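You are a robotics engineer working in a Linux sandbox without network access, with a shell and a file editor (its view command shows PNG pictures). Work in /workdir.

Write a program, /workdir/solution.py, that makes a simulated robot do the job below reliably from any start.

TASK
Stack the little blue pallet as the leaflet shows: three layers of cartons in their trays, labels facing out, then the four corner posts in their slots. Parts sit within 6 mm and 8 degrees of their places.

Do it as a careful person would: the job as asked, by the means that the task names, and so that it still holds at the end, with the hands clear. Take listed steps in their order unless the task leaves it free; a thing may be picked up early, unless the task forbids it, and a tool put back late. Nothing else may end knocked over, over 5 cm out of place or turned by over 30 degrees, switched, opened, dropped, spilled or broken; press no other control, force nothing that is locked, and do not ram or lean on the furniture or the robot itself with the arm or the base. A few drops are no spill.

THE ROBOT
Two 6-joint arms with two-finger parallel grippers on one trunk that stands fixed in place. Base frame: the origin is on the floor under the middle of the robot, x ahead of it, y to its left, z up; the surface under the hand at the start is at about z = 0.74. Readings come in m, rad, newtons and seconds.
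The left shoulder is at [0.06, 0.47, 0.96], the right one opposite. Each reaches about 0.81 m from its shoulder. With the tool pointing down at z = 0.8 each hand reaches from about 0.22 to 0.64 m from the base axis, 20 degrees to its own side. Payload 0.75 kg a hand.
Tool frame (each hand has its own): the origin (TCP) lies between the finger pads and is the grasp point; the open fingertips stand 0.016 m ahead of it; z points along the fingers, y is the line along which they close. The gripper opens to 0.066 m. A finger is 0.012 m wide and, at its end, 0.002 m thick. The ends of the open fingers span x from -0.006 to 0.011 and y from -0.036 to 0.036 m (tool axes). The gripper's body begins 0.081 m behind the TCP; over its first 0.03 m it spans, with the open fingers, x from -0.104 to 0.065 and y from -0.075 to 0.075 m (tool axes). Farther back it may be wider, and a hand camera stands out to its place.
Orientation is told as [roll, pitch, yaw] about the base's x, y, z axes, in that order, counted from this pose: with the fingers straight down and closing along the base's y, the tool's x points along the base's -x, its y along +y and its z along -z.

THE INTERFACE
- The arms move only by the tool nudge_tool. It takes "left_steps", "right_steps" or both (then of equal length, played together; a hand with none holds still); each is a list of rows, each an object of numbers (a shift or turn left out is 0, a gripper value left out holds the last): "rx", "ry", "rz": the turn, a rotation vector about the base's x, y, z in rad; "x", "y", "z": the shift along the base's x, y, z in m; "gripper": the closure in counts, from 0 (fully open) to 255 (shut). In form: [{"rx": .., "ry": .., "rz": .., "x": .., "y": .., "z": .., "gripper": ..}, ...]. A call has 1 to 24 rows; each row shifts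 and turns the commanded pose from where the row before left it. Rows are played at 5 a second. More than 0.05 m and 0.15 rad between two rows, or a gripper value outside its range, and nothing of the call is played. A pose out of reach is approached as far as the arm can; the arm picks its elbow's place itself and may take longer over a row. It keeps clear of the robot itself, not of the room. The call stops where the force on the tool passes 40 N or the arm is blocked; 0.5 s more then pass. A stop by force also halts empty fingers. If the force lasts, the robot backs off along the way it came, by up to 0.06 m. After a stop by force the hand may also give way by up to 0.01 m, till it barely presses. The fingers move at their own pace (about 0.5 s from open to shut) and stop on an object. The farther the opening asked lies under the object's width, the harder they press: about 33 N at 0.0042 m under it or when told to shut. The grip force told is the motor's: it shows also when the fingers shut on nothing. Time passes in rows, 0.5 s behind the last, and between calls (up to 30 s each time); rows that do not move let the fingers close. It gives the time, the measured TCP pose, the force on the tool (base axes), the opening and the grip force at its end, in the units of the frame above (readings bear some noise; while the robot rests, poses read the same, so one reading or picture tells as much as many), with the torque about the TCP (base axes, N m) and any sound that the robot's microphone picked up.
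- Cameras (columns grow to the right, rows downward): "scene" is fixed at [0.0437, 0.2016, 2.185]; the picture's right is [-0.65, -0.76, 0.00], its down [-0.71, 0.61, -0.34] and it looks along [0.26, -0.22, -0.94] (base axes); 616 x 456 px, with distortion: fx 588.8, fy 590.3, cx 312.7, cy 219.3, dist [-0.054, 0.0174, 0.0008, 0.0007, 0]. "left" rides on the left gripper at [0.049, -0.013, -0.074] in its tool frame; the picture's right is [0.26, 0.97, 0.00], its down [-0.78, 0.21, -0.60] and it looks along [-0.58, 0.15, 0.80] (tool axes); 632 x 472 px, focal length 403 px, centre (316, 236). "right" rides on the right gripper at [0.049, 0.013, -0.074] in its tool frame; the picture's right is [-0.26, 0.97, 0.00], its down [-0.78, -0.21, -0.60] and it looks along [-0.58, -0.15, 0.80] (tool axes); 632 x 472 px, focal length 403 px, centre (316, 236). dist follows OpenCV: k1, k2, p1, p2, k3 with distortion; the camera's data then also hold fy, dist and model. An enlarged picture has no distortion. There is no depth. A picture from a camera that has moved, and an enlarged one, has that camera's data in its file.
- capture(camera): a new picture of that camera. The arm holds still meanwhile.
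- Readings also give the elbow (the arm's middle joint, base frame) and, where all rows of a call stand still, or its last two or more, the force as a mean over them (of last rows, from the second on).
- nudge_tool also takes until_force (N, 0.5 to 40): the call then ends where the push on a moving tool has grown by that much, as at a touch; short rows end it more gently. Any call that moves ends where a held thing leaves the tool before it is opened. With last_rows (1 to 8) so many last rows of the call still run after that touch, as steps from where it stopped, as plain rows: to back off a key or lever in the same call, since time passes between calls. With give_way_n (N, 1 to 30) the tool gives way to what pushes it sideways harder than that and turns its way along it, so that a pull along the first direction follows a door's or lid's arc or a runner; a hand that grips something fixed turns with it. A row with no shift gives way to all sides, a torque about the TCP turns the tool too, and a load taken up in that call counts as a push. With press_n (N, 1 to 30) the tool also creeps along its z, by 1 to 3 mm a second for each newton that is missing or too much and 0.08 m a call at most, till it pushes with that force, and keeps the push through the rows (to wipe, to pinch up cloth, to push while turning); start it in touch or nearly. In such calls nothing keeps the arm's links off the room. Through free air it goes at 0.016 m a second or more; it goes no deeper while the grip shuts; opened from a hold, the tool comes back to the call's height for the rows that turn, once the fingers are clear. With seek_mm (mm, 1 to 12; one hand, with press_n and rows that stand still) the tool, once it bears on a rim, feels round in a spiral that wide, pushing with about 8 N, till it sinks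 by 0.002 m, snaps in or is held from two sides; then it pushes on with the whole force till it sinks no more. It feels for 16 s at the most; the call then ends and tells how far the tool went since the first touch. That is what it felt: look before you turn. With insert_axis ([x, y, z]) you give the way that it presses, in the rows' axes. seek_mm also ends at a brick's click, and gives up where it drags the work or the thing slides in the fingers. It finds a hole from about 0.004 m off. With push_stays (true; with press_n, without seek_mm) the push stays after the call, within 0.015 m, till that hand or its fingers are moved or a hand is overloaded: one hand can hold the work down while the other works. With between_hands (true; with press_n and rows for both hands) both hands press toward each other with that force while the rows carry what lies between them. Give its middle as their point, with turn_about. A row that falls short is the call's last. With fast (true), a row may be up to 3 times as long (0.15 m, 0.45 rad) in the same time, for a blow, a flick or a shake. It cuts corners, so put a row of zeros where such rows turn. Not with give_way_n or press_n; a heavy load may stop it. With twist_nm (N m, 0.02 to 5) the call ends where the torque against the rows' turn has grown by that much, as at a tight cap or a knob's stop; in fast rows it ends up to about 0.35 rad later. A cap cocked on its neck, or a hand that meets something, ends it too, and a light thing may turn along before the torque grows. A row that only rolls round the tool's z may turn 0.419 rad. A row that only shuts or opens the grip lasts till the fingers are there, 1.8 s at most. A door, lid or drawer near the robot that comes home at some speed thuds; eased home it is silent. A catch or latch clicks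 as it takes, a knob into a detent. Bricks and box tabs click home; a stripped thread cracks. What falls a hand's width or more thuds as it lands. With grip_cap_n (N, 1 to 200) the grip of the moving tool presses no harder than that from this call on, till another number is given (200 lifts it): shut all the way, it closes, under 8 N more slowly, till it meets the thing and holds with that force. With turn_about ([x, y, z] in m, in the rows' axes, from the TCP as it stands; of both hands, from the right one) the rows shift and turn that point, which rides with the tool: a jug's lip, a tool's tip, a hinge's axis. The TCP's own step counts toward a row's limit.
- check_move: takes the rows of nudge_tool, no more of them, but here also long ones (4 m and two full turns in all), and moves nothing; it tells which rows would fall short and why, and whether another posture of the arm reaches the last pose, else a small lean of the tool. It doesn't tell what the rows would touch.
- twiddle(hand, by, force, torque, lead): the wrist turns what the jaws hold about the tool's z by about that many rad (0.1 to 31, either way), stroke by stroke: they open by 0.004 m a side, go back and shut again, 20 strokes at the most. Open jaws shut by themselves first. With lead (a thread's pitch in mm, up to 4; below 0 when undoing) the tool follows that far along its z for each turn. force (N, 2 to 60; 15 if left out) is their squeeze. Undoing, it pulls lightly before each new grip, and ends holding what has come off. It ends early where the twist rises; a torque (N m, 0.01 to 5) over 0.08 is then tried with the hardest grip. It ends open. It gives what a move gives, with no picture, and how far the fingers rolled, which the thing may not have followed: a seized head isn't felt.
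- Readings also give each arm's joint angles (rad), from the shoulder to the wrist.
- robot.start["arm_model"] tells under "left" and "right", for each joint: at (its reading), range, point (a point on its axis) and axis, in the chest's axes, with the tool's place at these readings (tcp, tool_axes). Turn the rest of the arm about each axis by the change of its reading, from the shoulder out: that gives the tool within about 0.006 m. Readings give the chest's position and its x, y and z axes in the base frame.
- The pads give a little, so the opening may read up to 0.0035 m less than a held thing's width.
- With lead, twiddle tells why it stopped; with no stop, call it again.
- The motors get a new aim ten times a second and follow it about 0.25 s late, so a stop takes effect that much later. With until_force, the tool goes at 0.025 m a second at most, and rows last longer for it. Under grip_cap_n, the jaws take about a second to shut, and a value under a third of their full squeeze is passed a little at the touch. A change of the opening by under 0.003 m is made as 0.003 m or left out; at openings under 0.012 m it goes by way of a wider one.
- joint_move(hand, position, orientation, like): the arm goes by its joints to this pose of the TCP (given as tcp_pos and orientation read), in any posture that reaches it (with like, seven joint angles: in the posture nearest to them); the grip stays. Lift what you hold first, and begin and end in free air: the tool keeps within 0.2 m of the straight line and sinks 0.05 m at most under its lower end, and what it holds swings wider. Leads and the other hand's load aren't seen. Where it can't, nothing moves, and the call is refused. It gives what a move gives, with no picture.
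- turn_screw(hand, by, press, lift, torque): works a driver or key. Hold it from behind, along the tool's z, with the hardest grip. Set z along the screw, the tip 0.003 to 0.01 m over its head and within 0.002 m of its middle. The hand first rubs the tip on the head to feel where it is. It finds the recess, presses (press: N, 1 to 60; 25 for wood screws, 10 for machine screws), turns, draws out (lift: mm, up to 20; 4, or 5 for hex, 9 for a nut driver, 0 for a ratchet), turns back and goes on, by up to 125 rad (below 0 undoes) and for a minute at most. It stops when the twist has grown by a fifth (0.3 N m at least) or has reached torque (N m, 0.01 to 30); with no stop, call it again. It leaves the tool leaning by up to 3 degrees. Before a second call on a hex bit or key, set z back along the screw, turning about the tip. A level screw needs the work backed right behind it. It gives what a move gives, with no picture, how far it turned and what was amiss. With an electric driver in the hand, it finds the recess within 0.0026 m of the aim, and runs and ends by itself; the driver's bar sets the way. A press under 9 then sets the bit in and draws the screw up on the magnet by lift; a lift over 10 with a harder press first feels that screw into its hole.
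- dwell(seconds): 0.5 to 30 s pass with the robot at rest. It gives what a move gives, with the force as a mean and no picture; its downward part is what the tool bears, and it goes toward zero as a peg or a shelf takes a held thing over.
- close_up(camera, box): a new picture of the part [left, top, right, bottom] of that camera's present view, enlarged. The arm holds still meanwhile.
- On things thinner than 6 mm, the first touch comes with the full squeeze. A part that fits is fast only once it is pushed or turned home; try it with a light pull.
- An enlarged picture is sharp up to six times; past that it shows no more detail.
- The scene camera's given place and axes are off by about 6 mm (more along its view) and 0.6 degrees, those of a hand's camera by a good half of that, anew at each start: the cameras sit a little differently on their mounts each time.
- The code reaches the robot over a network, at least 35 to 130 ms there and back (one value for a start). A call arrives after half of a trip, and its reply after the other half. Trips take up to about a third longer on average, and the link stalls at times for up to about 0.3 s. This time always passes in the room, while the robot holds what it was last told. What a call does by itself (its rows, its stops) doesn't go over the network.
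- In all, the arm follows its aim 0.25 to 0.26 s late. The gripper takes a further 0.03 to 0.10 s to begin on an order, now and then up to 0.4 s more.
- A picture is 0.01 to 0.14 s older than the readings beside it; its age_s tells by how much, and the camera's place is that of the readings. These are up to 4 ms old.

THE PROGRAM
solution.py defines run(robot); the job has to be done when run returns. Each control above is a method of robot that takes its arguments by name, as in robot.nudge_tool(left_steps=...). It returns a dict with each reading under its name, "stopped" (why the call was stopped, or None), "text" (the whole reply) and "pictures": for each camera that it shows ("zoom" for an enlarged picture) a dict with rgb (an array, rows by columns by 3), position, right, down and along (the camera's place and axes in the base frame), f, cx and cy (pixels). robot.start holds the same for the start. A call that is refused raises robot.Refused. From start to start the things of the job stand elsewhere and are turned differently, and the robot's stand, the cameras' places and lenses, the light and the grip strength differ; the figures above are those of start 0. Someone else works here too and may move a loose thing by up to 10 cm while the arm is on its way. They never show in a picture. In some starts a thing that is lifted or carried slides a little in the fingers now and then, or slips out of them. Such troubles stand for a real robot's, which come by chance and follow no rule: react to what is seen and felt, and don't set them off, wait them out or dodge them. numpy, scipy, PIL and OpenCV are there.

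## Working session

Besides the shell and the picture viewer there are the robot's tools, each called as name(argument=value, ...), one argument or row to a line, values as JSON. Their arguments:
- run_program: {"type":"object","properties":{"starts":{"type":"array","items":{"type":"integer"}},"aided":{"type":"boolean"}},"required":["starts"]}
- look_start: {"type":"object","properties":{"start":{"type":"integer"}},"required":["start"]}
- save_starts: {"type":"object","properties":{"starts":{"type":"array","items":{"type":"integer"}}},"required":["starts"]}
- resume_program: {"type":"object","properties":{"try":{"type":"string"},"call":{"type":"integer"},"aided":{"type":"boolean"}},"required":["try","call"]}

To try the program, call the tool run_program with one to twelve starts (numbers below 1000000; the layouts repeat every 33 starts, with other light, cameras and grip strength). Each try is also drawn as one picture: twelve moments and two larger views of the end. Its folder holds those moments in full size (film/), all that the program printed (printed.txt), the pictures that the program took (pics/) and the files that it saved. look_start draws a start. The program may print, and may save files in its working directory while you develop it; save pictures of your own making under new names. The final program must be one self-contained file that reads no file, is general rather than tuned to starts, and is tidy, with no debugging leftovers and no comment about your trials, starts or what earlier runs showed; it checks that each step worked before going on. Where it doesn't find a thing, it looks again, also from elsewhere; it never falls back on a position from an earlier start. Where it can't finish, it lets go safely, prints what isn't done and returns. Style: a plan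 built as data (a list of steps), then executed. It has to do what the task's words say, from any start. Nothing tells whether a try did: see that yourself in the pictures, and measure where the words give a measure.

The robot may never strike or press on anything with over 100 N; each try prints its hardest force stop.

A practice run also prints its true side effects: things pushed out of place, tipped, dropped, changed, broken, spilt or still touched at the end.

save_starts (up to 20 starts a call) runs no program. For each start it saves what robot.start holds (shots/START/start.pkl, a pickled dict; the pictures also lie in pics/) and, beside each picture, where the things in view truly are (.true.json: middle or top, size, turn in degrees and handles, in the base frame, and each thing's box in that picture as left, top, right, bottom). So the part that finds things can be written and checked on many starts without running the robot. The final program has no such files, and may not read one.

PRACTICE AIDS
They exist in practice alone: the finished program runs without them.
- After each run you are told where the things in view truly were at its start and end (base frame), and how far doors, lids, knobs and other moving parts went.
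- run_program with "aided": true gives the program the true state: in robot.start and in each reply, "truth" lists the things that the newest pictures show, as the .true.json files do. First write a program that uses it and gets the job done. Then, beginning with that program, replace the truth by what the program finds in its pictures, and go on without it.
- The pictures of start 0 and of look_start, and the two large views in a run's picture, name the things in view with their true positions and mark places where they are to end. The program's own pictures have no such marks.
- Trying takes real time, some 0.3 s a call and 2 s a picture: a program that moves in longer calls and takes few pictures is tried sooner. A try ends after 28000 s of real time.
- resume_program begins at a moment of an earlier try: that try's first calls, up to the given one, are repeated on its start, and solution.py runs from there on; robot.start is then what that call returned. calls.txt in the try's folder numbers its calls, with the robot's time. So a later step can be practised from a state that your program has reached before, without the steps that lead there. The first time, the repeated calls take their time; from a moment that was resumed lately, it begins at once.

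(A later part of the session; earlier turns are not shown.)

```bash
cd /workdir && wc -l src/*.py && cat src/01_geometry.py src/02_shapes.py
```

```text
  189 src/01_geometry.py
  170 src/02_shapes.py
  107 src/03_belief.py
  259 src/04_vision.py
  179 src/05_arm.py
  357 src/06_cell.py
  260 src/07_planner.py
  247 src/08_skills.py
  216 src/09_job.py
 1984 total
"""Stack the model pallet: three trays of four cartons each, then the four corner posts.

One running estimate holds the joint offsets of both arms, the mounts of the cameras and the pose
of every part. Each picture corrects it by matching the edges of known shapes, and every move is
planned and checked against it. The job itself is a list of steps, built in `make_plan`.
"""
import contextlib
import itertools
from collections import namedtuple

import cv2
import numpy as np
from scipy.linalg import eigh
from scipy.spatial.transform import Rotation

MM = 0.001
DEG = np.pi / 180
QUARTER = np.pi / 2
X, Y, Z = range(3)
TABLE = 0.74
MAT = ((0.26, 0.93), (-0.60, 0.60))


class Setback(Exception):
    """A step went wrong in a way that another attempt may put right."""


class GiveUp(Exception):
    """The job cannot be finished."""


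# ---------------------------------------------------------------- frames (4 x 4, or stacks of them)

inverse = np.linalg.inv
norm = np.linalg.norm


def turn(axis, angle):
    angle = np.asarray(angle, float)
    frame = np.zeros(angle.shape + (4, 4)) + np.eye(4)
    i, j = (axis + 1) % 3, (axis + 2) % 3
    frame[..., i, i] = frame[..., j, j] = np.cos(angle)
    frame[..., j, i] = np.sin(angle)
    frame[..., i, j] = -np.sin(angle)
    return frame


def shift(x=0.0, y=0.0, z=0.0):
    frame = np.zeros(np.broadcast(x, y, z).shape + (4, 4)) + np.eye(4)
    frame[..., 0, 3], frame[..., 1, 3], frame[..., 2, 3] = x, y, z
    return frame


def compose(rotation, position):
    frame = shift(*position)
    frame[:3, :3] = rotation
    return frame


def displace(twist):
    return compose(Rotation.from_rotvec(twist[3:]).as_matrix(), twist[:3])


def twist_of(frame):
    return np.r_[frame[:3, 3], Rotation.from_matrix(frame[:3, :3]).as_rotvec()]


def adjoint(frame):
    """Turns a twist in the frame's own axes into one about the origin of its parent."""
    rotation = frame[:3, :3]
    lever = np.cross(frame[:3, 3], rotation.T).T
    return np.block([[rotation, lever], [np.zeros((3, 3)), rotation]])


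def carry(frame, points):
    return points @ np.swapaxes(frame[..., :3, :3], -1, -2) + frame[..., None, :3, 3]


def heading(frame):
    return np.arctan2(frame[1, 0] - frame[0, 1], frame[0, 0] + frame[1, 1])


def lean(frame):
    return np.arccos(np.clip(frame[2, 2], -1, 1))


def upright(x, y, yaw, z=TABLE):
    return shift(x, y, z) @ turn(Z, yaw)


def raised(frame, height):
    return shift(z=height) @ frame


def flattened(frame):
    return upright(frame[0, 3], frame[1, 3], heading(frame))


def apart(a, b):
    """Distance between two frames, seen from above."""
    return norm(a[..., :2, 3] - b[..., :2, 3], axis=-1)


def wrap(angle, period=2 * np.pi):
    return (angle + period / 2) % period - period / 2


def grid(*axes):
    return np.array(list(itertools.product(*axes)), float)


def between(a, b, count):
    """Frames along the straight way from a to b, without a itself."""
    spin = twist_of(inverse(a) @ b)
    return np.array([a @ displace(spin * k / count) for k in range(1, count + 1)])


# ---------------------------------------------------------------- the arms

DOWN = np.diag([-1.0, 1.0, -1.0, 1.0])
HANDS = {"left": -1, "right": 1}
SHOULDERS = {"left": shift(0.06, 0.47, 0.96), "right": shift(0.06, -0.47, 0.96)}
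JOINTS = ((Z, shift()), (Y, shift()), (Y, shift(0.05955, 0, 0.3)), (Z, shift(z=0.3)), (Y, shift()), (Z, shift()))
HAND_LENGTH = 0.1998
UPPER_ARM, ELBOW_BEND, FOREARM = np.hypot(0.05955, 0.3), np.arctan2(0.05955, 0.3), 0.3
JOINT_LOW = np.array([-1.9, -1.6, 0.3, -2.2, 0.2, -2.95])
JOINT_HIGH = np.array([1.9, 1.18, 2.7, 2.2, 2.1, 2.95])
REACH, FULL_STRETCH = 0.594, 0.604
FINGERTIP = np.array([6.0, 0.0, 15.5]) * MM
WIDE_OPEN = 66 * MM


def link_frames(hand, joints, shoulder=None):
    """The frame after each joint, then that of the tool."""
    frames = [SHOULDERS[hand] if shoulder is None else shoulder]
    for i, (axis, link) in enumerate(JOINTS):
        frames.append(frames[-1] @ link @ turn(axis, joints[..., i] * (HANDS[hand] if axis == Z else 1)))
    return frames[1:] + [frames[-1] @ shift(z=HAND_LENGTH)]


def tool_pose(hand, joints):
    return link_frames(hand, joints)[-1]


def solve_joints(hand, tool):
    """Joint angles with the elbow up, and how far the wrist then is from the shoulder."""
    sign = HANDS[hand]
    wrist = tool[..., :3, 3] - HAND_LENGTH * tool[..., :3, 2] - SHOULDERS[hand][:3, 3]
    span = norm(wrist, axis=-1)
    bend = np.arccos(np.clip((span ** 2 - UPPER_ARM ** 2 - FOREARM ** 2) / (2 * UPPER_ARM * FOREARM), -1, 1))
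    waist = np.arctan2(wrist[..., 1], wrist[..., 0])
    shoulder = (np.arctan2(norm(wrist[..., :2], axis=-1), wrist[..., 2]) - ELBOW_BEND
                - np.arctan2(FOREARM * np.sin(bend), UPPER_ARM + FOREARM * np.cos(bend)))
    elbow = bend + ELBOW_BEND
    rest = turn(Y, -shoulder - elbow) @ turn(Z, -waist) @ tool
    joints = [sign * waist, shoulder, elbow, sign * np.arctan2(rest[..., 1, 2], rest[..., 0, 2]),
              np.arccos(np.clip(rest[..., 2, 2], -1, 1)), sign * np.arctan2(rest[..., 2, 1], -rest[..., 2, 0])]
    return np.stack(joints, -1), span


def fingers_at(point, yaw, tilt=0.0, skew=0.0):
    """The tool with its fingertips at a point: tilt is about the closing line, skew across it."""
    return shift(*point) @ turn(Z, yaw) @ turn(X, skew) @ turn(Y, -tilt) @ DOWN @ shift(*-FINGERTIP)


def camera_mount(hand):
    sign = HANDS[hand]
    axes = np.array([[-0.2561 * sign, 0.9666, 0], [-0.7757, -0.2055 * sign, -0.5967],
                     [-0.5768, -0.1528 * sign, 0.8025]]).T
    return compose(Rotation.from_matrix(axes).as_matrix(), (0.0486, 0.013 * sign, -0.0736))


def finger_points(opening):
    """Points on the edges of both fingers, as an array (finger, point, xyz) in the tool frame."""
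    z = np.array([15.5, 9, 2, -5, -13, -22, -35, -44, -58, -75])
    stations = [-75, -55, -44, -35, 15.5]
    xs = np.interp(z, stations, [-28, -28, -25, -21, 1]), np.interp(z, stations, [27, 28, 29, 19, 11])
    ys = np.interp(z, stations, [5, 5, 4.5, 4, 0]), np.interp(z, stations, [26, 26, 24, 22, 2])
    finger = np.vstack([np.c_[x, y, z] for x in xs for y in ys]) * MM + [0, opening / 2, 0]
    return np.array([finger, finger * [1, -1, 1]])


def hand_balls(hand):
    """Balls (xyz, radius) that cover the gripper's body and its cameras, in the tool frame."""
    rail = grid((-14, 14), np.linspace(-64, 64, 7), (-95,), (18,))
    housing = grid((-8,), (0,), (-125, -160, -200), (42,))
    block = grid((-70, -98), (-10, 10), (-105, -128), (21,))
    camera = [(52, 13 * HANDS[hand], -85, 18), (32, 8 * HANDS[hand], -100, 16)]
    return np.vstack([rail, housing, block, camera]) * MM


# ---------------------------------------------------------------- the parts (mm, origin under the middle)

PAINTS = {"mat": (125, 155, 130), "blue": (80, 125, 190), "hole": (25, 30, 35), "board": (225, 215, 200),
          "brown": (205, 155, 95), "yellow": (225, 190, 75), "tape": (245, 240, 235), "wood": (165, 115, 65)}
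LOG_PAINTS = {name: np.log(np.array(rgb) + 12.0) for name, rgb in PAINTS.items()}
DECK, TRAY_FLOOR, CARTON_HEIGHT, POST_LENGTH, SLOT_FLOOR, RACK_FLOOR = 30.0, 3.0, 40.0, 170.0, 8.0, 6.0


class Shape:
    """Painted boxes, the edges to look for, and probes: groups of points whose colour gives it away."""

    def __init__(self, symmetry, mount=shift()):
        self.symmetry, self.mount = symmetry, mount
        self.low, self.high, self.paint = np.zeros((0, 3)), np.zeros((0, 3)), np.zeros((0, 3))
        self.solid, self.edges, self.probes = np.zeros(0, bool), np.zeros((0, 2, 3)), []

    def box(self, corner, opposite, paint, edges="all", solid=True):
        low, high = np.minimum(corner, opposite) * MM, np.maximum(corner, opposite) * MM
        self.low, self.high = np.vstack([self.low, low]), np.vstack([self.high, high])
        self.paint, self.solid = np.vstack([self.paint, LOG_PAINTS[paint]]), np.append(self.solid, solid)
        for a, b in itertools.combinations(grid(*zip(low, high)), 2):
            if np.count_nonzero(a != b) == 1 and (edges == "all" or edges == "top" and a[Z] == high[Z]):
                self.edges = np.concatenate([self.edges, carry(self.mount, np.array([a, b]))[None]])

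    def probe(self, colour, points, copies=1, present=True):
        for k in range(copies):
            frame = turn(Z, 2 * np.pi * k / copies) @ self.mount
            self.probes.append((colour, present, carry(frame, points * MM)))

    def outline(self, spacing=0.02):
        """Points along the edges of the solid boxes."""
        points = []
        for low, high in zip(self.low[self.solid], self.high[self.solid]):
            axes = [np.linspace(a, b, int(np.ceil((b - a) / spacing)) + 1) for a, b in zip(low, high)]
            points += [p for p in grid(*axes) if np.count_nonzero((p == low) | (p == high)) >= 2]
        return carry(self.mount, np.array(points))

    def corners(self):
        return carry(self.mount, grid(*zip(self.low.min(0), self.high.max(0))))


def pallet_shape():
    shape = Shape(4)
    shape.box((-84, -84, 0), (84, 84, DECK), "blue", "top")
    holes = [((x - 3, 10), (x + 3, 44)) for x in (12, 26, 40)]
    holes += [((53.4, 72.4), (76.6, 76.6)), ((72.4, 53.4), (76.6, 76.6))]
    for (a, b), mirror in itertools.product(holes, grid((-1, 1), (-1, 1))):
        shape.box((*a * mirror, DECK - 1), (*b * mirror, DECK + 0.02), "hole", "top", solid=False)
    shape.probe("blue", grid(np.linspace(-76, 76, 7), (80,), (DECK,)), copies=4)
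    shape.probe("blue", grid(np.linspace(-76, 76, 7), (99,), (DECK / 2,)), copies=4, present=False)
    return shape


def tray_shape():
    shape = Shape(4)
    shape.box((-70.5, -70.5, 0), (70.5, 70.5, TRAY_FLOOR), "board", None)
    for side in (-1, 1):
        shape.box((-70.5, 68 * side, 0), (70.5, 70.5 * side, 14), "board")
        shape.box((68 * side, -70.5, 0), (70.5 * side, 70.5, 14), "board")
    lowest_inside = (shape.edges[:, :, Z].max(1) == 0) & (np.abs(shape.edges[:, :, :2]).max(1).min(1) < 70 * MM)
    shape.edges = shape.edges[~lowest_inside]
    shape.probe("white", grid((10, 40, 64), (25, 64), (8,)), copies=4)
    shape.probe("white", grid(np.linspace(-64, 64, 7), (81,), (7,)), copies=4, present=False)
    return shape


def carton_shape(colour):
    shape = Shape(2)
    shape.box((-41.9, -21.55, 0), (41.9, 21.55, CARTON_HEIGHT - 0.1), colour)
    shape.box((-42.3, -7.5, 28), (42.3, 7.5, CARTON_HEIGHT), "tape", solid=False)
    shape.probe("white", grid((8, 18, 28, 38), (-3, 3), (CARTON_HEIGHT,)), copies=2)
    for side in (-15, 15):
        shape.probe(colour, grid((8, 18, 28, 38), (side,), (CARTON_HEIGHT,)), copies=2)
    return shape


def post_shape():
    """The origin is at the foot's rounded outer corner; the legs run along -x and -y."""
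    shape = Shape(1)
    shape.box((-22, -3, 0), (-1.5, 0, POST_LENGTH), "wood")
    shape.box((-3, -22, 0), (0, -1.5, POST_LENGTH), "wood")
    return shape


def rack_shape():
    shape = Shape(4)
    shape.box((-50, -50, 0), (50, 50, 27.5), "wood")
    shape.probe("brown", grid((0, 22, 45), (10, 45), (27.5,)), copies=4)
    shape.probe("card", np.vstack([grid((31,), (40,), (70, 110, 160)), grid((40,), (31,), (70, 110, 160))]), 4)
    ring = grid(np.linspace(-45, 45, 4), (-62, 62), (14,))
    shape.probe("brown", np.vstack([ring, ring[:, [1, 0, 2]]]), present=False)
    return shape


def leaflet_shape():
    """The origin is under the middle of the lower edge; the sheet leans back along +x."""
    shape = Shape(1, turn(Y, 30 * DEG))
    shape.box((0, -210, 2), (3, 210, 299), "board")
    shape.edges = shape.edges[shape.edges[:, :, Z].min(1) < 0.1]
    for side in (-1, 1):
        for present, margin in ((True, -7), (False, 12)):
            shape.probe("white", grid((0,), side * np.linspace(20, 200, 6), (2 - margin,)), present=present)
            shape.probe("white", grid((0,), (side * (210 + margin),), np.linspace(15, 120, 5)), present=present)
    return shape


def tower_shape():
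    """The room that the finished stack takes up."""
    shape = Shape(4)
    shape.box((-77, -77, 0), (77, 77, SLOT_FLOOR + POST_LENGTH), "wood")
    return shape


TOWER = tower_shape()
SHAPES = {"pallet": pallet_shape(), "tray": tray_shape(), "brown": carton_shape("brown"),
          "yellow": carton_shape("yellow"), "post": post_shape(), "rack": rack_shape(), "leaflet": leaflet_shape()}
OUTLINES = {kind: shape.outline() for kind, shape in SHAPES.items()}
CARTONS = ("brown", "yellow")
INVENTORY = {"pallet": 1, "leaflet": 1, "rack": 1, "tray": 3, "yellow": 4, "brown": 8}


def cast(origin, rays, scene):
    """Depth and expected log colour of what the rays meet in a scene of (shape, pose) pairs."""
    depth = np.where(rays[:, Z] < -1e-6, (TABLE - 1e-4 - origin[Z]) / np.minimum(rays[:, Z], -1e-6), 9.0)
    colour = np.tile(LOG_PAINTS["mat"], (len(rays), 1))
    for shape, pose in scene:
        pose = pose @ shape.mount
        start, along = (origin - pose[:3, 3]) @ pose[:3, :3], rays @ pose[:3, :3] + 1e-12
        bounds = (shape.low.min(0) - start) / along, (shape.high.max(0) - start) / along
        near = np.nonzero(np.minimum(*bounds).max(1) < np.maximum(*bounds).min(1))[0]
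        if len(near) == 0:
            continue
        slabs = (shape.low - start) / along[near, None], (shape.high - start) / along[near, None]
        entries = np.minimum(*slabs)
        entry = entries.max(2)
        entry[(entry >= np.maximum(*slabs).min(2)) | (entry <= 0)] = np.inf
        box, rows = entry.argmin(1), np.arange(len(near))
        axis = entries[rows, box].argmax(1)
        facing_up = np.clip(-np.sign(along[near, axis]) * pose[Z, axis], 0, 1)
        hit = entry[rows, box] < depth[near]
        depth[near[hit]] = entry[rows, box][hit]
        colour[near[hit]] = (shape.paint[box] + 0.45 * (facing_up[:, None] - 1))[hit]
    return depth, colour


class Obstacles:
    """The solid boxes of a scene, for measuring clearances."""

    def __init__(self, scene, table=True):
        frames, halves = ([shift(0.5, 0, TABLE - 0.5)], [(2.0, 2.0, 0.5)]) if table else ([], [])
        for shape, pose in scene:
            for low, high in zip(shape.low[shape.solid], shape.high[shape.solid]):
                frames.append(pose @ shape.mount @ shift(*(low + high) / 2))
                halves.append((high - low) / 2)
        self.frames, self.halves = np.reshape(frames, (-1, 4, 4)), np.reshape(halves, (-1, 3))

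    def clearance(self, points, radii=0.0, limit=0.05):
        """Least distance from each set of balls (..., ball, xyz) to any box, up to a limit."""
        least = np.full(points.shape[:-1], limit)
        radii = np.broadcast_to(radii, least.shape)
        for frame, half in zip(self.frames, self.halves):
            extent = np.abs(frame[:3, :3]) @ half + limit
            near = (np.abs(points - frame[:3, 3]) - extent).max(-1) < radii
            if near.any():
                beyond = np.abs((points[near] - frame[:3, 3]) @ frame[:3, :3]) - half
                distance = norm(np.maximum(beyond, 0), axis=-1) + np.minimum(beyond.max(-1), 0)
                least[near] = np.minimum(least[near], distance - radii[near])
        return least.min(-1)
```

```bash
cd /workdir && cat src/03_belief.py src/04_vision.py
```

```text
# ---------------------------------------------------------------- the estimate

def doubt(across, up, tip, yaw):
    """Standard deviations of a pose, from mm and degrees."""
    return np.array([across * MM, across * MM, up * MM, tip * DEG, tip * DEG, yaw * DEG])


class Belief:
    """An iterated Kalman filter over poses, six numbers to a node."""

    def __init__(self):
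        self.nodes, self.covariance = [], np.zeros((0, 0))

    def add(self, node):
        self.nodes.append(node)
        self.covariance = np.pad(self.covariance, (0, 6))
        return slice(len(self.covariance) - 6, len(self.covariance))

    def sensitivity(self, camera, body):
        """How the body seems to move, in its own axes, with each number of the estimate."""
        return adjoint(inverse(body.pose())) @ (body.jacobian() - camera.jacobian())

    def spread(self, camera, body):
        sensitivity = self.sensitivity(camera, body)
        return sensitivity @ self.covariance @ sensitivity.T

    def update(self, camera, body, seen, information, pull):
        """Takes in a body's pose in the camera frame, with the weight and pull of the edges there."""
        total = np.zeros(len(self.covariance))
        for _ in range(3):
            sensitivity = self.sensitivity(camera, body)
            miss = twist_of(inverse(body.pose()) @ camera.pose() @ seen) + sensitivity @ total
            shared = self.covariance @ sensitivity.T
            gain = shared @ inverse(np.eye(6) + information @ sensitivity @ shared)
            step = gain @ (information @ miss + pull) - total
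            total += step
            for node in self.nodes:
                node.correct(step[node.slot])
        self.covariance -= gain @ information @ shared.T
        self.covariance = (self.covariance + self.covariance.T) / 2


class Node:
    """An uncertain pose, given in the frame of its parent (None: the base frame)."""

    def __init__(self, belief, parent, local, deviation):
        self.belief, self.slot = belief, belief.add(self)
        self.attach(parent, local, deviation)

    def attach(self, parent, local, deviation):
        self.parent, self.local = parent, local
        self.belief.covariance[self.slot, :] = self.belief.covariance[:, self.slot] = 0
        self.loosen(deviation)

    def loosen(self, deviation, pivot=shift()):
        root = adjoint(pivot) * deviation
        self.belief.covariance[self.slot, self.slot] += root @ root.T

    def pose(self):
        return self.local if self.parent is None else self.parent.pose() @ self.local

    def own_twists(self):
        return adjoint(self.pose())

    def jacobian(self):
        jacobian = np.zeros((6, len(self.belief.covariance))) if self.parent is None else self.parent.jacobian()
        jacobian[:, self.slot] = self.own_twists()
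        return jacobian

    def correct(self, step):
        if step.any():
            self.local = self.local @ displace(step)


class Body(Node):
    """A part. For a carton, `label` is the evidence that its label is on the +y side rather than -y."""

    def __init__(self, belief, kind, parent, local, deviation):
        super().__init__(belief, parent, local, deviation)
        self.kind, self.label = kind, 0.0
        self.lost, self.searched, self.misses = False, False, 0

    @property
    def shape(self):
        return SHAPES[self.kind]

    def in_hand(self):
        return self.parent is not None and not isinstance(self.parent, Body)

    def centre(self):
        return carry(self.pose(), self.shape.corners()).mean(0)

    def column(self):
        """The body, the one that it rests on, and so on downward."""
        return [self] + (self.parent.column() if isinstance(self.parent, Body) else [])

    def seat(self):
        """The pose in the frame of the lowest body of its column."""
        return inverse(self.column()[-1].pose()) @ self.pose()

    def nearest_twin(self, pose):
        """Of the poses that look like this one, that which is turned least from the body's own."""
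        period = 2 * np.pi / self.shape.symmetry
        twist = heading(inverse(self.pose()) @ pose)
        return pose @ turn(Z, wrap(twist, period) - twist)


# ---------------------------------------------------------------- pictures

OPPONENT = np.array([[1 / 3, 1 / 3, 1 / 3], [2.0, -2.0, 0.0], [1.2, 1.2, -2.4]])
CHROMA = np.array([[1.0, -1.0, 0.0], [0.5, 0.5, -1.0], [1 / 3, 1 / 3, 1 / 3]])
Samples = namedtuple("Samples", "points tangents contrast strength weight length")
Match = namedtuple("Match", "pose information pull share support length surprise")


def camera_pose(picture):
    axes = np.array([picture["right"], picture["down"], picture["along"]]).T
    return compose(Rotation.from_matrix(axes).as_matrix(), picture["position"])


class View:
    """One undistorted picture, taken by a camera that is a node of the estimate."""

    def __init__(self, picture, camera):
        self.camera, self.rgb = camera, np.asarray(picture["rgb"])
        self.focal, self.middle = picture["f"], np.array([picture["cx"], picture["cy"]]) - 0.5
        self.size = np.array(self.rgb.shape[1::-1])
        self.light = cv2.GaussianBlur((self.rgb.astype(np.float32) + 12) ** 2, (0, 0), 0.6)
        self.hidden = np.zeros(self.rgb.shape[:2], np.uint8)
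        self.random = np.random.default_rng(0)
        self.tints = self.colours = None

    def project(self, points):
        local = carry(inverse(self.camera.pose()), points)
        return self.middle + self.focal * local[..., :2] / np.maximum(local[..., 2:], 1e-3), local[..., 2]

    def rays(self, pixels):
        return np.c_[(pixels - self.middle) / self.focal, np.ones(len(pixels))] @ self.camera.pose()[:3, :3].T

    def lookup(self, image, pixels):
        index = np.clip(np.rint(pixels), 0, self.size - 1).astype(int)
        return image[index[..., 1], index[..., 0]]

    def shows(self, pixels):
        inside = ((pixels > 3) & (pixels < self.size - 4)).all(-1)
        return inside & (self.lookup(self.hidden, pixels) == 0)

    def frames(self, body):
        pixels, depth = self.project(carry(body.pose(), OUTLINES[body.kind]))
        return np.mean(self.shows(pixels) & (depth > 0)) > 0.1

    def in_sight(self, points, scene):
        pixels, depth = self.project(points)
        met = cast(self.camera.pose()[:3, 3], self.rays(pixels), scene)[0]
        return self.shows(pixels) & (met > depth - 3 * MM)

    def hide_hull(self, points, margin):
        pixels, depth = self.project(points)
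        hull = cv2.convexHull(np.clip(pixels[depth > 0.004], -9000, 9000).astype(np.int32))
        cv2.fillConvexPoly(self.hidden, hull, 1)
        cv2.polylines(self.hidden, [hull], True, 1, 2 * margin)

    def hide_balls(self, points, radii):
        for pixel, depth, radius in zip(*self.project(points), radii):
            if depth > 0.05 and np.abs(pixel).max() < 5000:
                cv2.circle(self.hidden, (int(pixel[0]), int(pixel[1])), int(self.focal * radius / depth), 1, -1)

    # Edges

    def edge_samples(self, shape, pose, others):
        """Points on those edges of a shape that should show, with the contrast expected across them."""
        ends = self.project(carry(pose, shape.edges.reshape(-1, 3)))[0].reshape(-1, 2, 2)
        lengths = np.minimum(norm(ends[:, 1] - ends[:, 0], axis=1), 600)
        counts = (lengths / max(6.0, lengths.sum() / 600)).astype(int)
        if counts.sum() < 8:
            return None
        edge = np.repeat(np.arange(len(counts)), counts)
        part = (np.arange(len(edge)) - (np.cumsum(counts) - counts)[edge] + 0.5) / counts[edge]
        span = shape.edges[edge, 1] - shape.edges[edge, 0]
        points, tangents = shape.edges[edge, 0] + part[:, None] * span, span / norm(span, axis=1, keepdims=True)
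        pixels, normals, _, depth = self.linearise(points, tangents, pose)
        rays = self.rays(np.vstack([pixels + 0.3 * normals, pixels - 0.3 * normals]))
        met, colour = cast(self.camera.pose()[:3, 3], rays, others + [(shape, pose)])
        contrast = np.subtract(*np.split(colour @ OPPONENT.T, 2))
        strength = norm(contrast, axis=1)
        keep = (self.shows(pixels) & (depth > 0.02) & (strength > 0.15)
                & (np.abs(np.minimum(*np.split(met, 2)) - depth) < MM + 0.006 * depth))
        if keep.sum() < 8:
            return None
        bias = 0.3 ** 2 + (0.25 * MM * self.focal / depth[keep]) ** 2
        weight = 1 / (0.4 ** 2 + bias * np.bincount(edge[keep])[edge[keep]] / 2)
        return Samples(points[keep], tangents[keep], contrast[keep] / strength[keep, None], strength[keep],
                       weight, (norm(span, axis=1) / counts[edge])[keep])

    def linearise(self, points, tangents, pose):
        """Pixels and normals of edge points, and their travel along the normal for a twist of the body."""
        relative = inverse(self.camera.pose()) @ pose
        local, along = carry(relative, points), tangents @ relative[:3, :3].T
        depth = np.maximum(local[:, 2:], 1e-3)
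        slope = local[:, :2] / depth
        direction = along[:, :2] - slope * along[:, 2:]
        normals = direction[:, ::-1] * [1, -1] / (norm(direction, axis=1, keepdims=True) + 1e-9)
        push = (np.c_[normals, -(normals * slope).sum(1)] * self.focal / depth) @ relative[:3, :3]
        return self.middle + self.focal * slope, normals, np.c_[push, np.cross(points, push)], local[:, 2]

    def gradients(self, samples, pixels, normals, reach, step):
        """The expected kind of contrast at offsets from -reach to reach across each edge point."""
        offsets = np.arange(-reach - 1, reach + 1.01, step)
        line = pixels[:, None] + offsets[None, :, None] * normals[:, None]
        light = 0
        for aside in (-1.5, 0, 1.5):
            at = (line + aside * normals[:, None, ::-1] * [-1, 1]).astype(np.float32)
            light = light + cv2.remap(self.light, at, None, cv2.INTER_LINEAR, borderMode=cv2.BORDER_REPLICATE)
        light = light / light.mean(1, keepdims=True) if step < 1 else np.log(light)
        gap = round(2 / step)
        return np.einsum("ntc,nc->nt", light[:, gap:] - light[:, :-gap], samples.contrast @ OPPONENT) / 2

    def search(self, samples, pose, spread, reach):
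        """The twist within a spread that lays most edge points on edges, by the cross-entropy method."""
        pixels, normals, travel, _ = self.linearise(samples.points, samples.tangents, pose)
        slope = self.gradients(samples, pixels, normals, reach, 1)
        score = np.clip(slope / (np.abs(slope) + 0.15 * samples.strength[:, None] + 0.03), 0, 1).astype(np.float32)
        slack = 1 + 2 * (reach // 25)
        score = cv2.GaussianBlur(cv2.dilate(score, np.ones((1, slack))), (0, 1), 0.6 + reach / 30)
        score *= (np.sqrt(samples.weight) / np.sqrt(samples.weight).sum())[:, None]
        best, root, prior, rows = np.zeros(6), np.linalg.cholesky(spread) * 1.2, inverse(spread), np.arange(len(score))
        for _ in range(5):
            twists = best + np.vstack([np.zeros(6), self.random.standard_normal((60 * reach + 200, 6)) @ root.T])
            columns = np.clip(np.rint(twists @ travel.T).astype(int) + reach, 0, 2 * reach)
            merit = 80 * score[rows, columns].sum(1) - 0.5 * (twists @ prior * twists).sum(1)
            elite = twists[np.argsort(-merit)[:25]]
            best, root = elite[0], np.linalg.cholesky(0.7 * np.cov(elite.T) + 1e-4 * spread)
        return best

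    def match(self, shape, expected, spread, others, guess=None, max_reach=60):
        """Fits a shape near its expected pose or, within the same spread, near a rough guess."""
        pose, scope = expected, spread
        if guess is not None:
            sight = carry(inverse(guess), self.camera.pose()[None, :3, 3])[0]
            weight = np.diag([1, 1, 1, 0, 0, (5 * MM / (6 * DEG)) ** 2]) / (5 * MM) ** 2
            weight[:3, :3] -= np.outer(sight, sight) / (norm(sight) * 5 * MM) ** 2
            scope = inverse(inverse(spread) + weight)
            away = twist_of(inverse(guess) @ expected)
            pose = guess @ displace(away - scope @ weight @ away)
        for _ in range(3):
            samples = self.edge_samples(shape, pose, others)
            if samples is None:
                return None
            travel = self.linearise(samples.points, samples.tangents, pose)[2]
            reach = int(3 * np.sqrt(np.percentile((travel @ scope * travel).sum(1), 90)))
            if reach > 1.5 * max_reach:
                return None
            if reach <= 3:
                break
            pose = pose @ displace(self.search(samples, pose, scope, min(reach, max_reach)))
            scope = inverse(inverse(scope) + travel.T @ travel / len(travel) / (reach / 14) ** 2)
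        return self.refine(shape, pose, expected, inverse(spread), samples, others)

    def refine(self, shape, pose, expected, prior, samples, others):
        for reach in (4, 3, 2.5):
            if reach == 3:
                samples = self.edge_samples(shape, pose, others) or samples
            pixels, normals, travel, depth = self.linearise(samples.points, samples.tangents, pose)
            slope = self.gradients(samples, pixels, normals, reach, 0.5)
            peak, rows = np.clip(slope.argmax(1), 1, slope.shape[1] - 2), np.arange(len(slope))
            before, top, after = (slope[rows, peak + k] for k in (-1, 0, 1))
            fraction = np.clip(0.5 * (before - after) / np.minimum(before - 2 * top + after, -1e-6), -1, 1)
            offset = (peak + fraction) / 2 - reach
            found = (top > 0.04 + 0.05 * samples.strength) & (np.abs(offset) < reach - 0.5)
            slack = np.hypot(0.6, 0.25 * MM * self.focal / depth)
            away, step = twist_of(inverse(expected) @ pose), np.zeros(6)
            for _ in range(5):
                weighted = travel.T * (found * samples.weight / (1 + ((offset - travel @ step) / slack) ** 2))
                step = np.linalg.solve(weighted @ travel + prior, weighted @ offset - prior @ away)
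            pose = pose @ displace(step)
        rest = offset - travel @ step
        agree = found & (np.abs(rest) < 2 * slack)
        floor = np.diag(doubt(1, 1, 1, 1) ** -2)
        held, possible = ((travel.T * samples.weight * chosen) @ travel + floor for chosen in (agree, 1))
        share = (np.sqrt(samples.weight) * agree).sum() / np.sqrt(samples.weight).sum()
        return Match(pose, weighted @ travel, weighted @ rest, share, eigh(held, possible, eigvals_only=True)[0],
                     samples.length.sum(), (away + step) @ prior @ (away + step))

    # Colours

    def mat_tint(self):
        """The commonest colour where the mat should be, as red-green, yellow-blue and brightness."""
        pixels = self.project(grid(np.arange(0.28, 0.7, 0.006), np.arange(-0.55, 0.55, 0.006), (TABLE,)))[0]
        light = self.lookup(self.light, pixels[self.shows(pixels)])
        tints = np.log(light[light.max(1) > 60 ** 2]) / 2 @ CHROMA.T
        tints = tints[np.abs(tints[:, 1] - np.median(tints[:, 1])) < 0.15]
        return np.median(tints[tints[:, 0] < np.percentile(tints[:, 0], 10) + 0.08], axis=0)

    def classify(self, mat):
        self.tints = np.log(self.light) / 2 @ CHROMA.T - mat
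        red, yellow, bright = np.moveaxis(self.tints, -1, 0)
        glare = self.rgb.min(2) > 225
        card = (yellow > 0.23) & (red > 0.15) & ~glare
        lemon = yellow - red / 2 > 0.41
        self.colours = {"white": glare | (red > 0.1) & (np.abs(yellow - 0.02) < 0.2) & (bright > -0.45),
                        "card": card, "brown": card & ~lemon, "yellow": card & lemon,
                        "blue": (yellow < -0.28) & (red < 0.1),
                        "mat": (np.abs(red) < 0.07) & (np.abs(yellow) < 0.15) & ~glare}

    def vacancy(self, shape, pose, others):
        """The share of a shape's image that shows the bare mat instead."""
        corners = np.clip(self.project(carry(pose, shape.corners()))[0], 0, self.size)
        pixels = grid(*np.linspace(corners.min(0), corners.max(0), 18).T)
        eye, rays = self.camera.pose()[:3, 3], self.rays(pixels)
        own = self.shows(pixels) & (cast(eye, rays, [(shape, pose)])[0] < cast(eye, rays, others)[0])
        return np.count_nonzero(self.lookup(self.colours["mat"], pixels[own])) / (own.sum() + 20)

    def probe_scores(self, probes, poses):
        shares, seen = [], 0
        for colour, present, points in probes:
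            pixels = self.project(carry(poses, points))[0]
            shown = self.shows(pixels)
            hits = shown & (self.lookup(self.colours[colour], pixels) == present)
            shares.append((hits.sum(1) + 0.3) / (shown.sum(1) + 0.5))
            seen = seen + shown.mean(1) / len(probes)
        return np.where(seen > 0.6, 0.7 * np.mean(shares, 0) + 0.3 * np.min(shares, 0), 0)

    def detect(self, kind, area=MAT, least=0.68):
        """Rough poses of everything on the table that has the colours of this kind, best first."""
        shape = SHAPES[kind]
        pitch = 4 * MM if kind in CARTONS else 6 * MM
        places = grid(*(np.arange(low, high, pitch) for low, high in area), (TABLE,))
        colour, _, points = shape.probes[0]
        hub = np.array([0, 0, points[:, Z].mean()])
        crowd = cv2.blur(self.colours[colour].astype(np.float32), (9, 9))
        ring = hub + carry(turn(Z, np.arange(4) * QUARTER), (points.mean(0) - hub)[None])[:, 0] * (kind == "pallet")
        pixels = self.project(places[:, None] + ring)[0]
        places = places[(self.shows(pixels) & (self.lookup(crowd, pixels) > 0.2)).sum(1) >= 2]
        yaws = np.arange(-21, 22, 3) if kind == "leaflet" else np.arange(0, 360 / shape.symmetry, 7.5)
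        found = []
        for yaw in yaws * DEG:
            poses = upright(places[:, X], places[:, Y], yaw)
            poses = poses[self.probe_scores(shape.probes[:1] + shape.probes[-1:], poses) > 0.3]
            found += [pair for pair in zip(self.probe_scores(shape.probes, poses), poses) if pair[0] > least]
        chosen = []
        for _, pose in sorted(found, key=lambda pair: -pair[0]):
            if all(apart(pose, other) > 0.04 for other in chosen):
                chosen.append(pose)
        return chosen

    def label_evidence(self, pose, scene):
        """Positive if the label shows on the +y side of a carton or is missing from its -y side."""
        eye = carry(inverse(pose), self.camera.pose()[None, :3, 3])[0] - [0, 0, 20 * MM]
        side = np.sign(eye[Y])
        facing = (abs(eye[Y]) - 22 * MM) / norm(eye)
        height = facing * 24 * MM * self.focal / norm(eye)
        if facing < 0.2 or height < 5:
            return 0.0
        yellows = []
        for along in (np.linspace(-15, 15, 7), (-35, -31, -27, 27, 31, 35)):
            points = carry(pose, grid(along, (22 * side,), (13, 18, 23, 28)) * MM)
            points = points[self.in_sight(points, scene)]
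            if len(points) < 9:
                return 0.0
            yellows.append(np.median(self.lookup(self.tints[..., 1], self.project(points)[0])))
        middle, flank = yellows
        if flank < 0.25 or 0.55 < middle / flank < 0.8:
            return 0.0
        return side * min(height / 10, 2.0) * (1 if middle / flank < 0.8 else -1)
```

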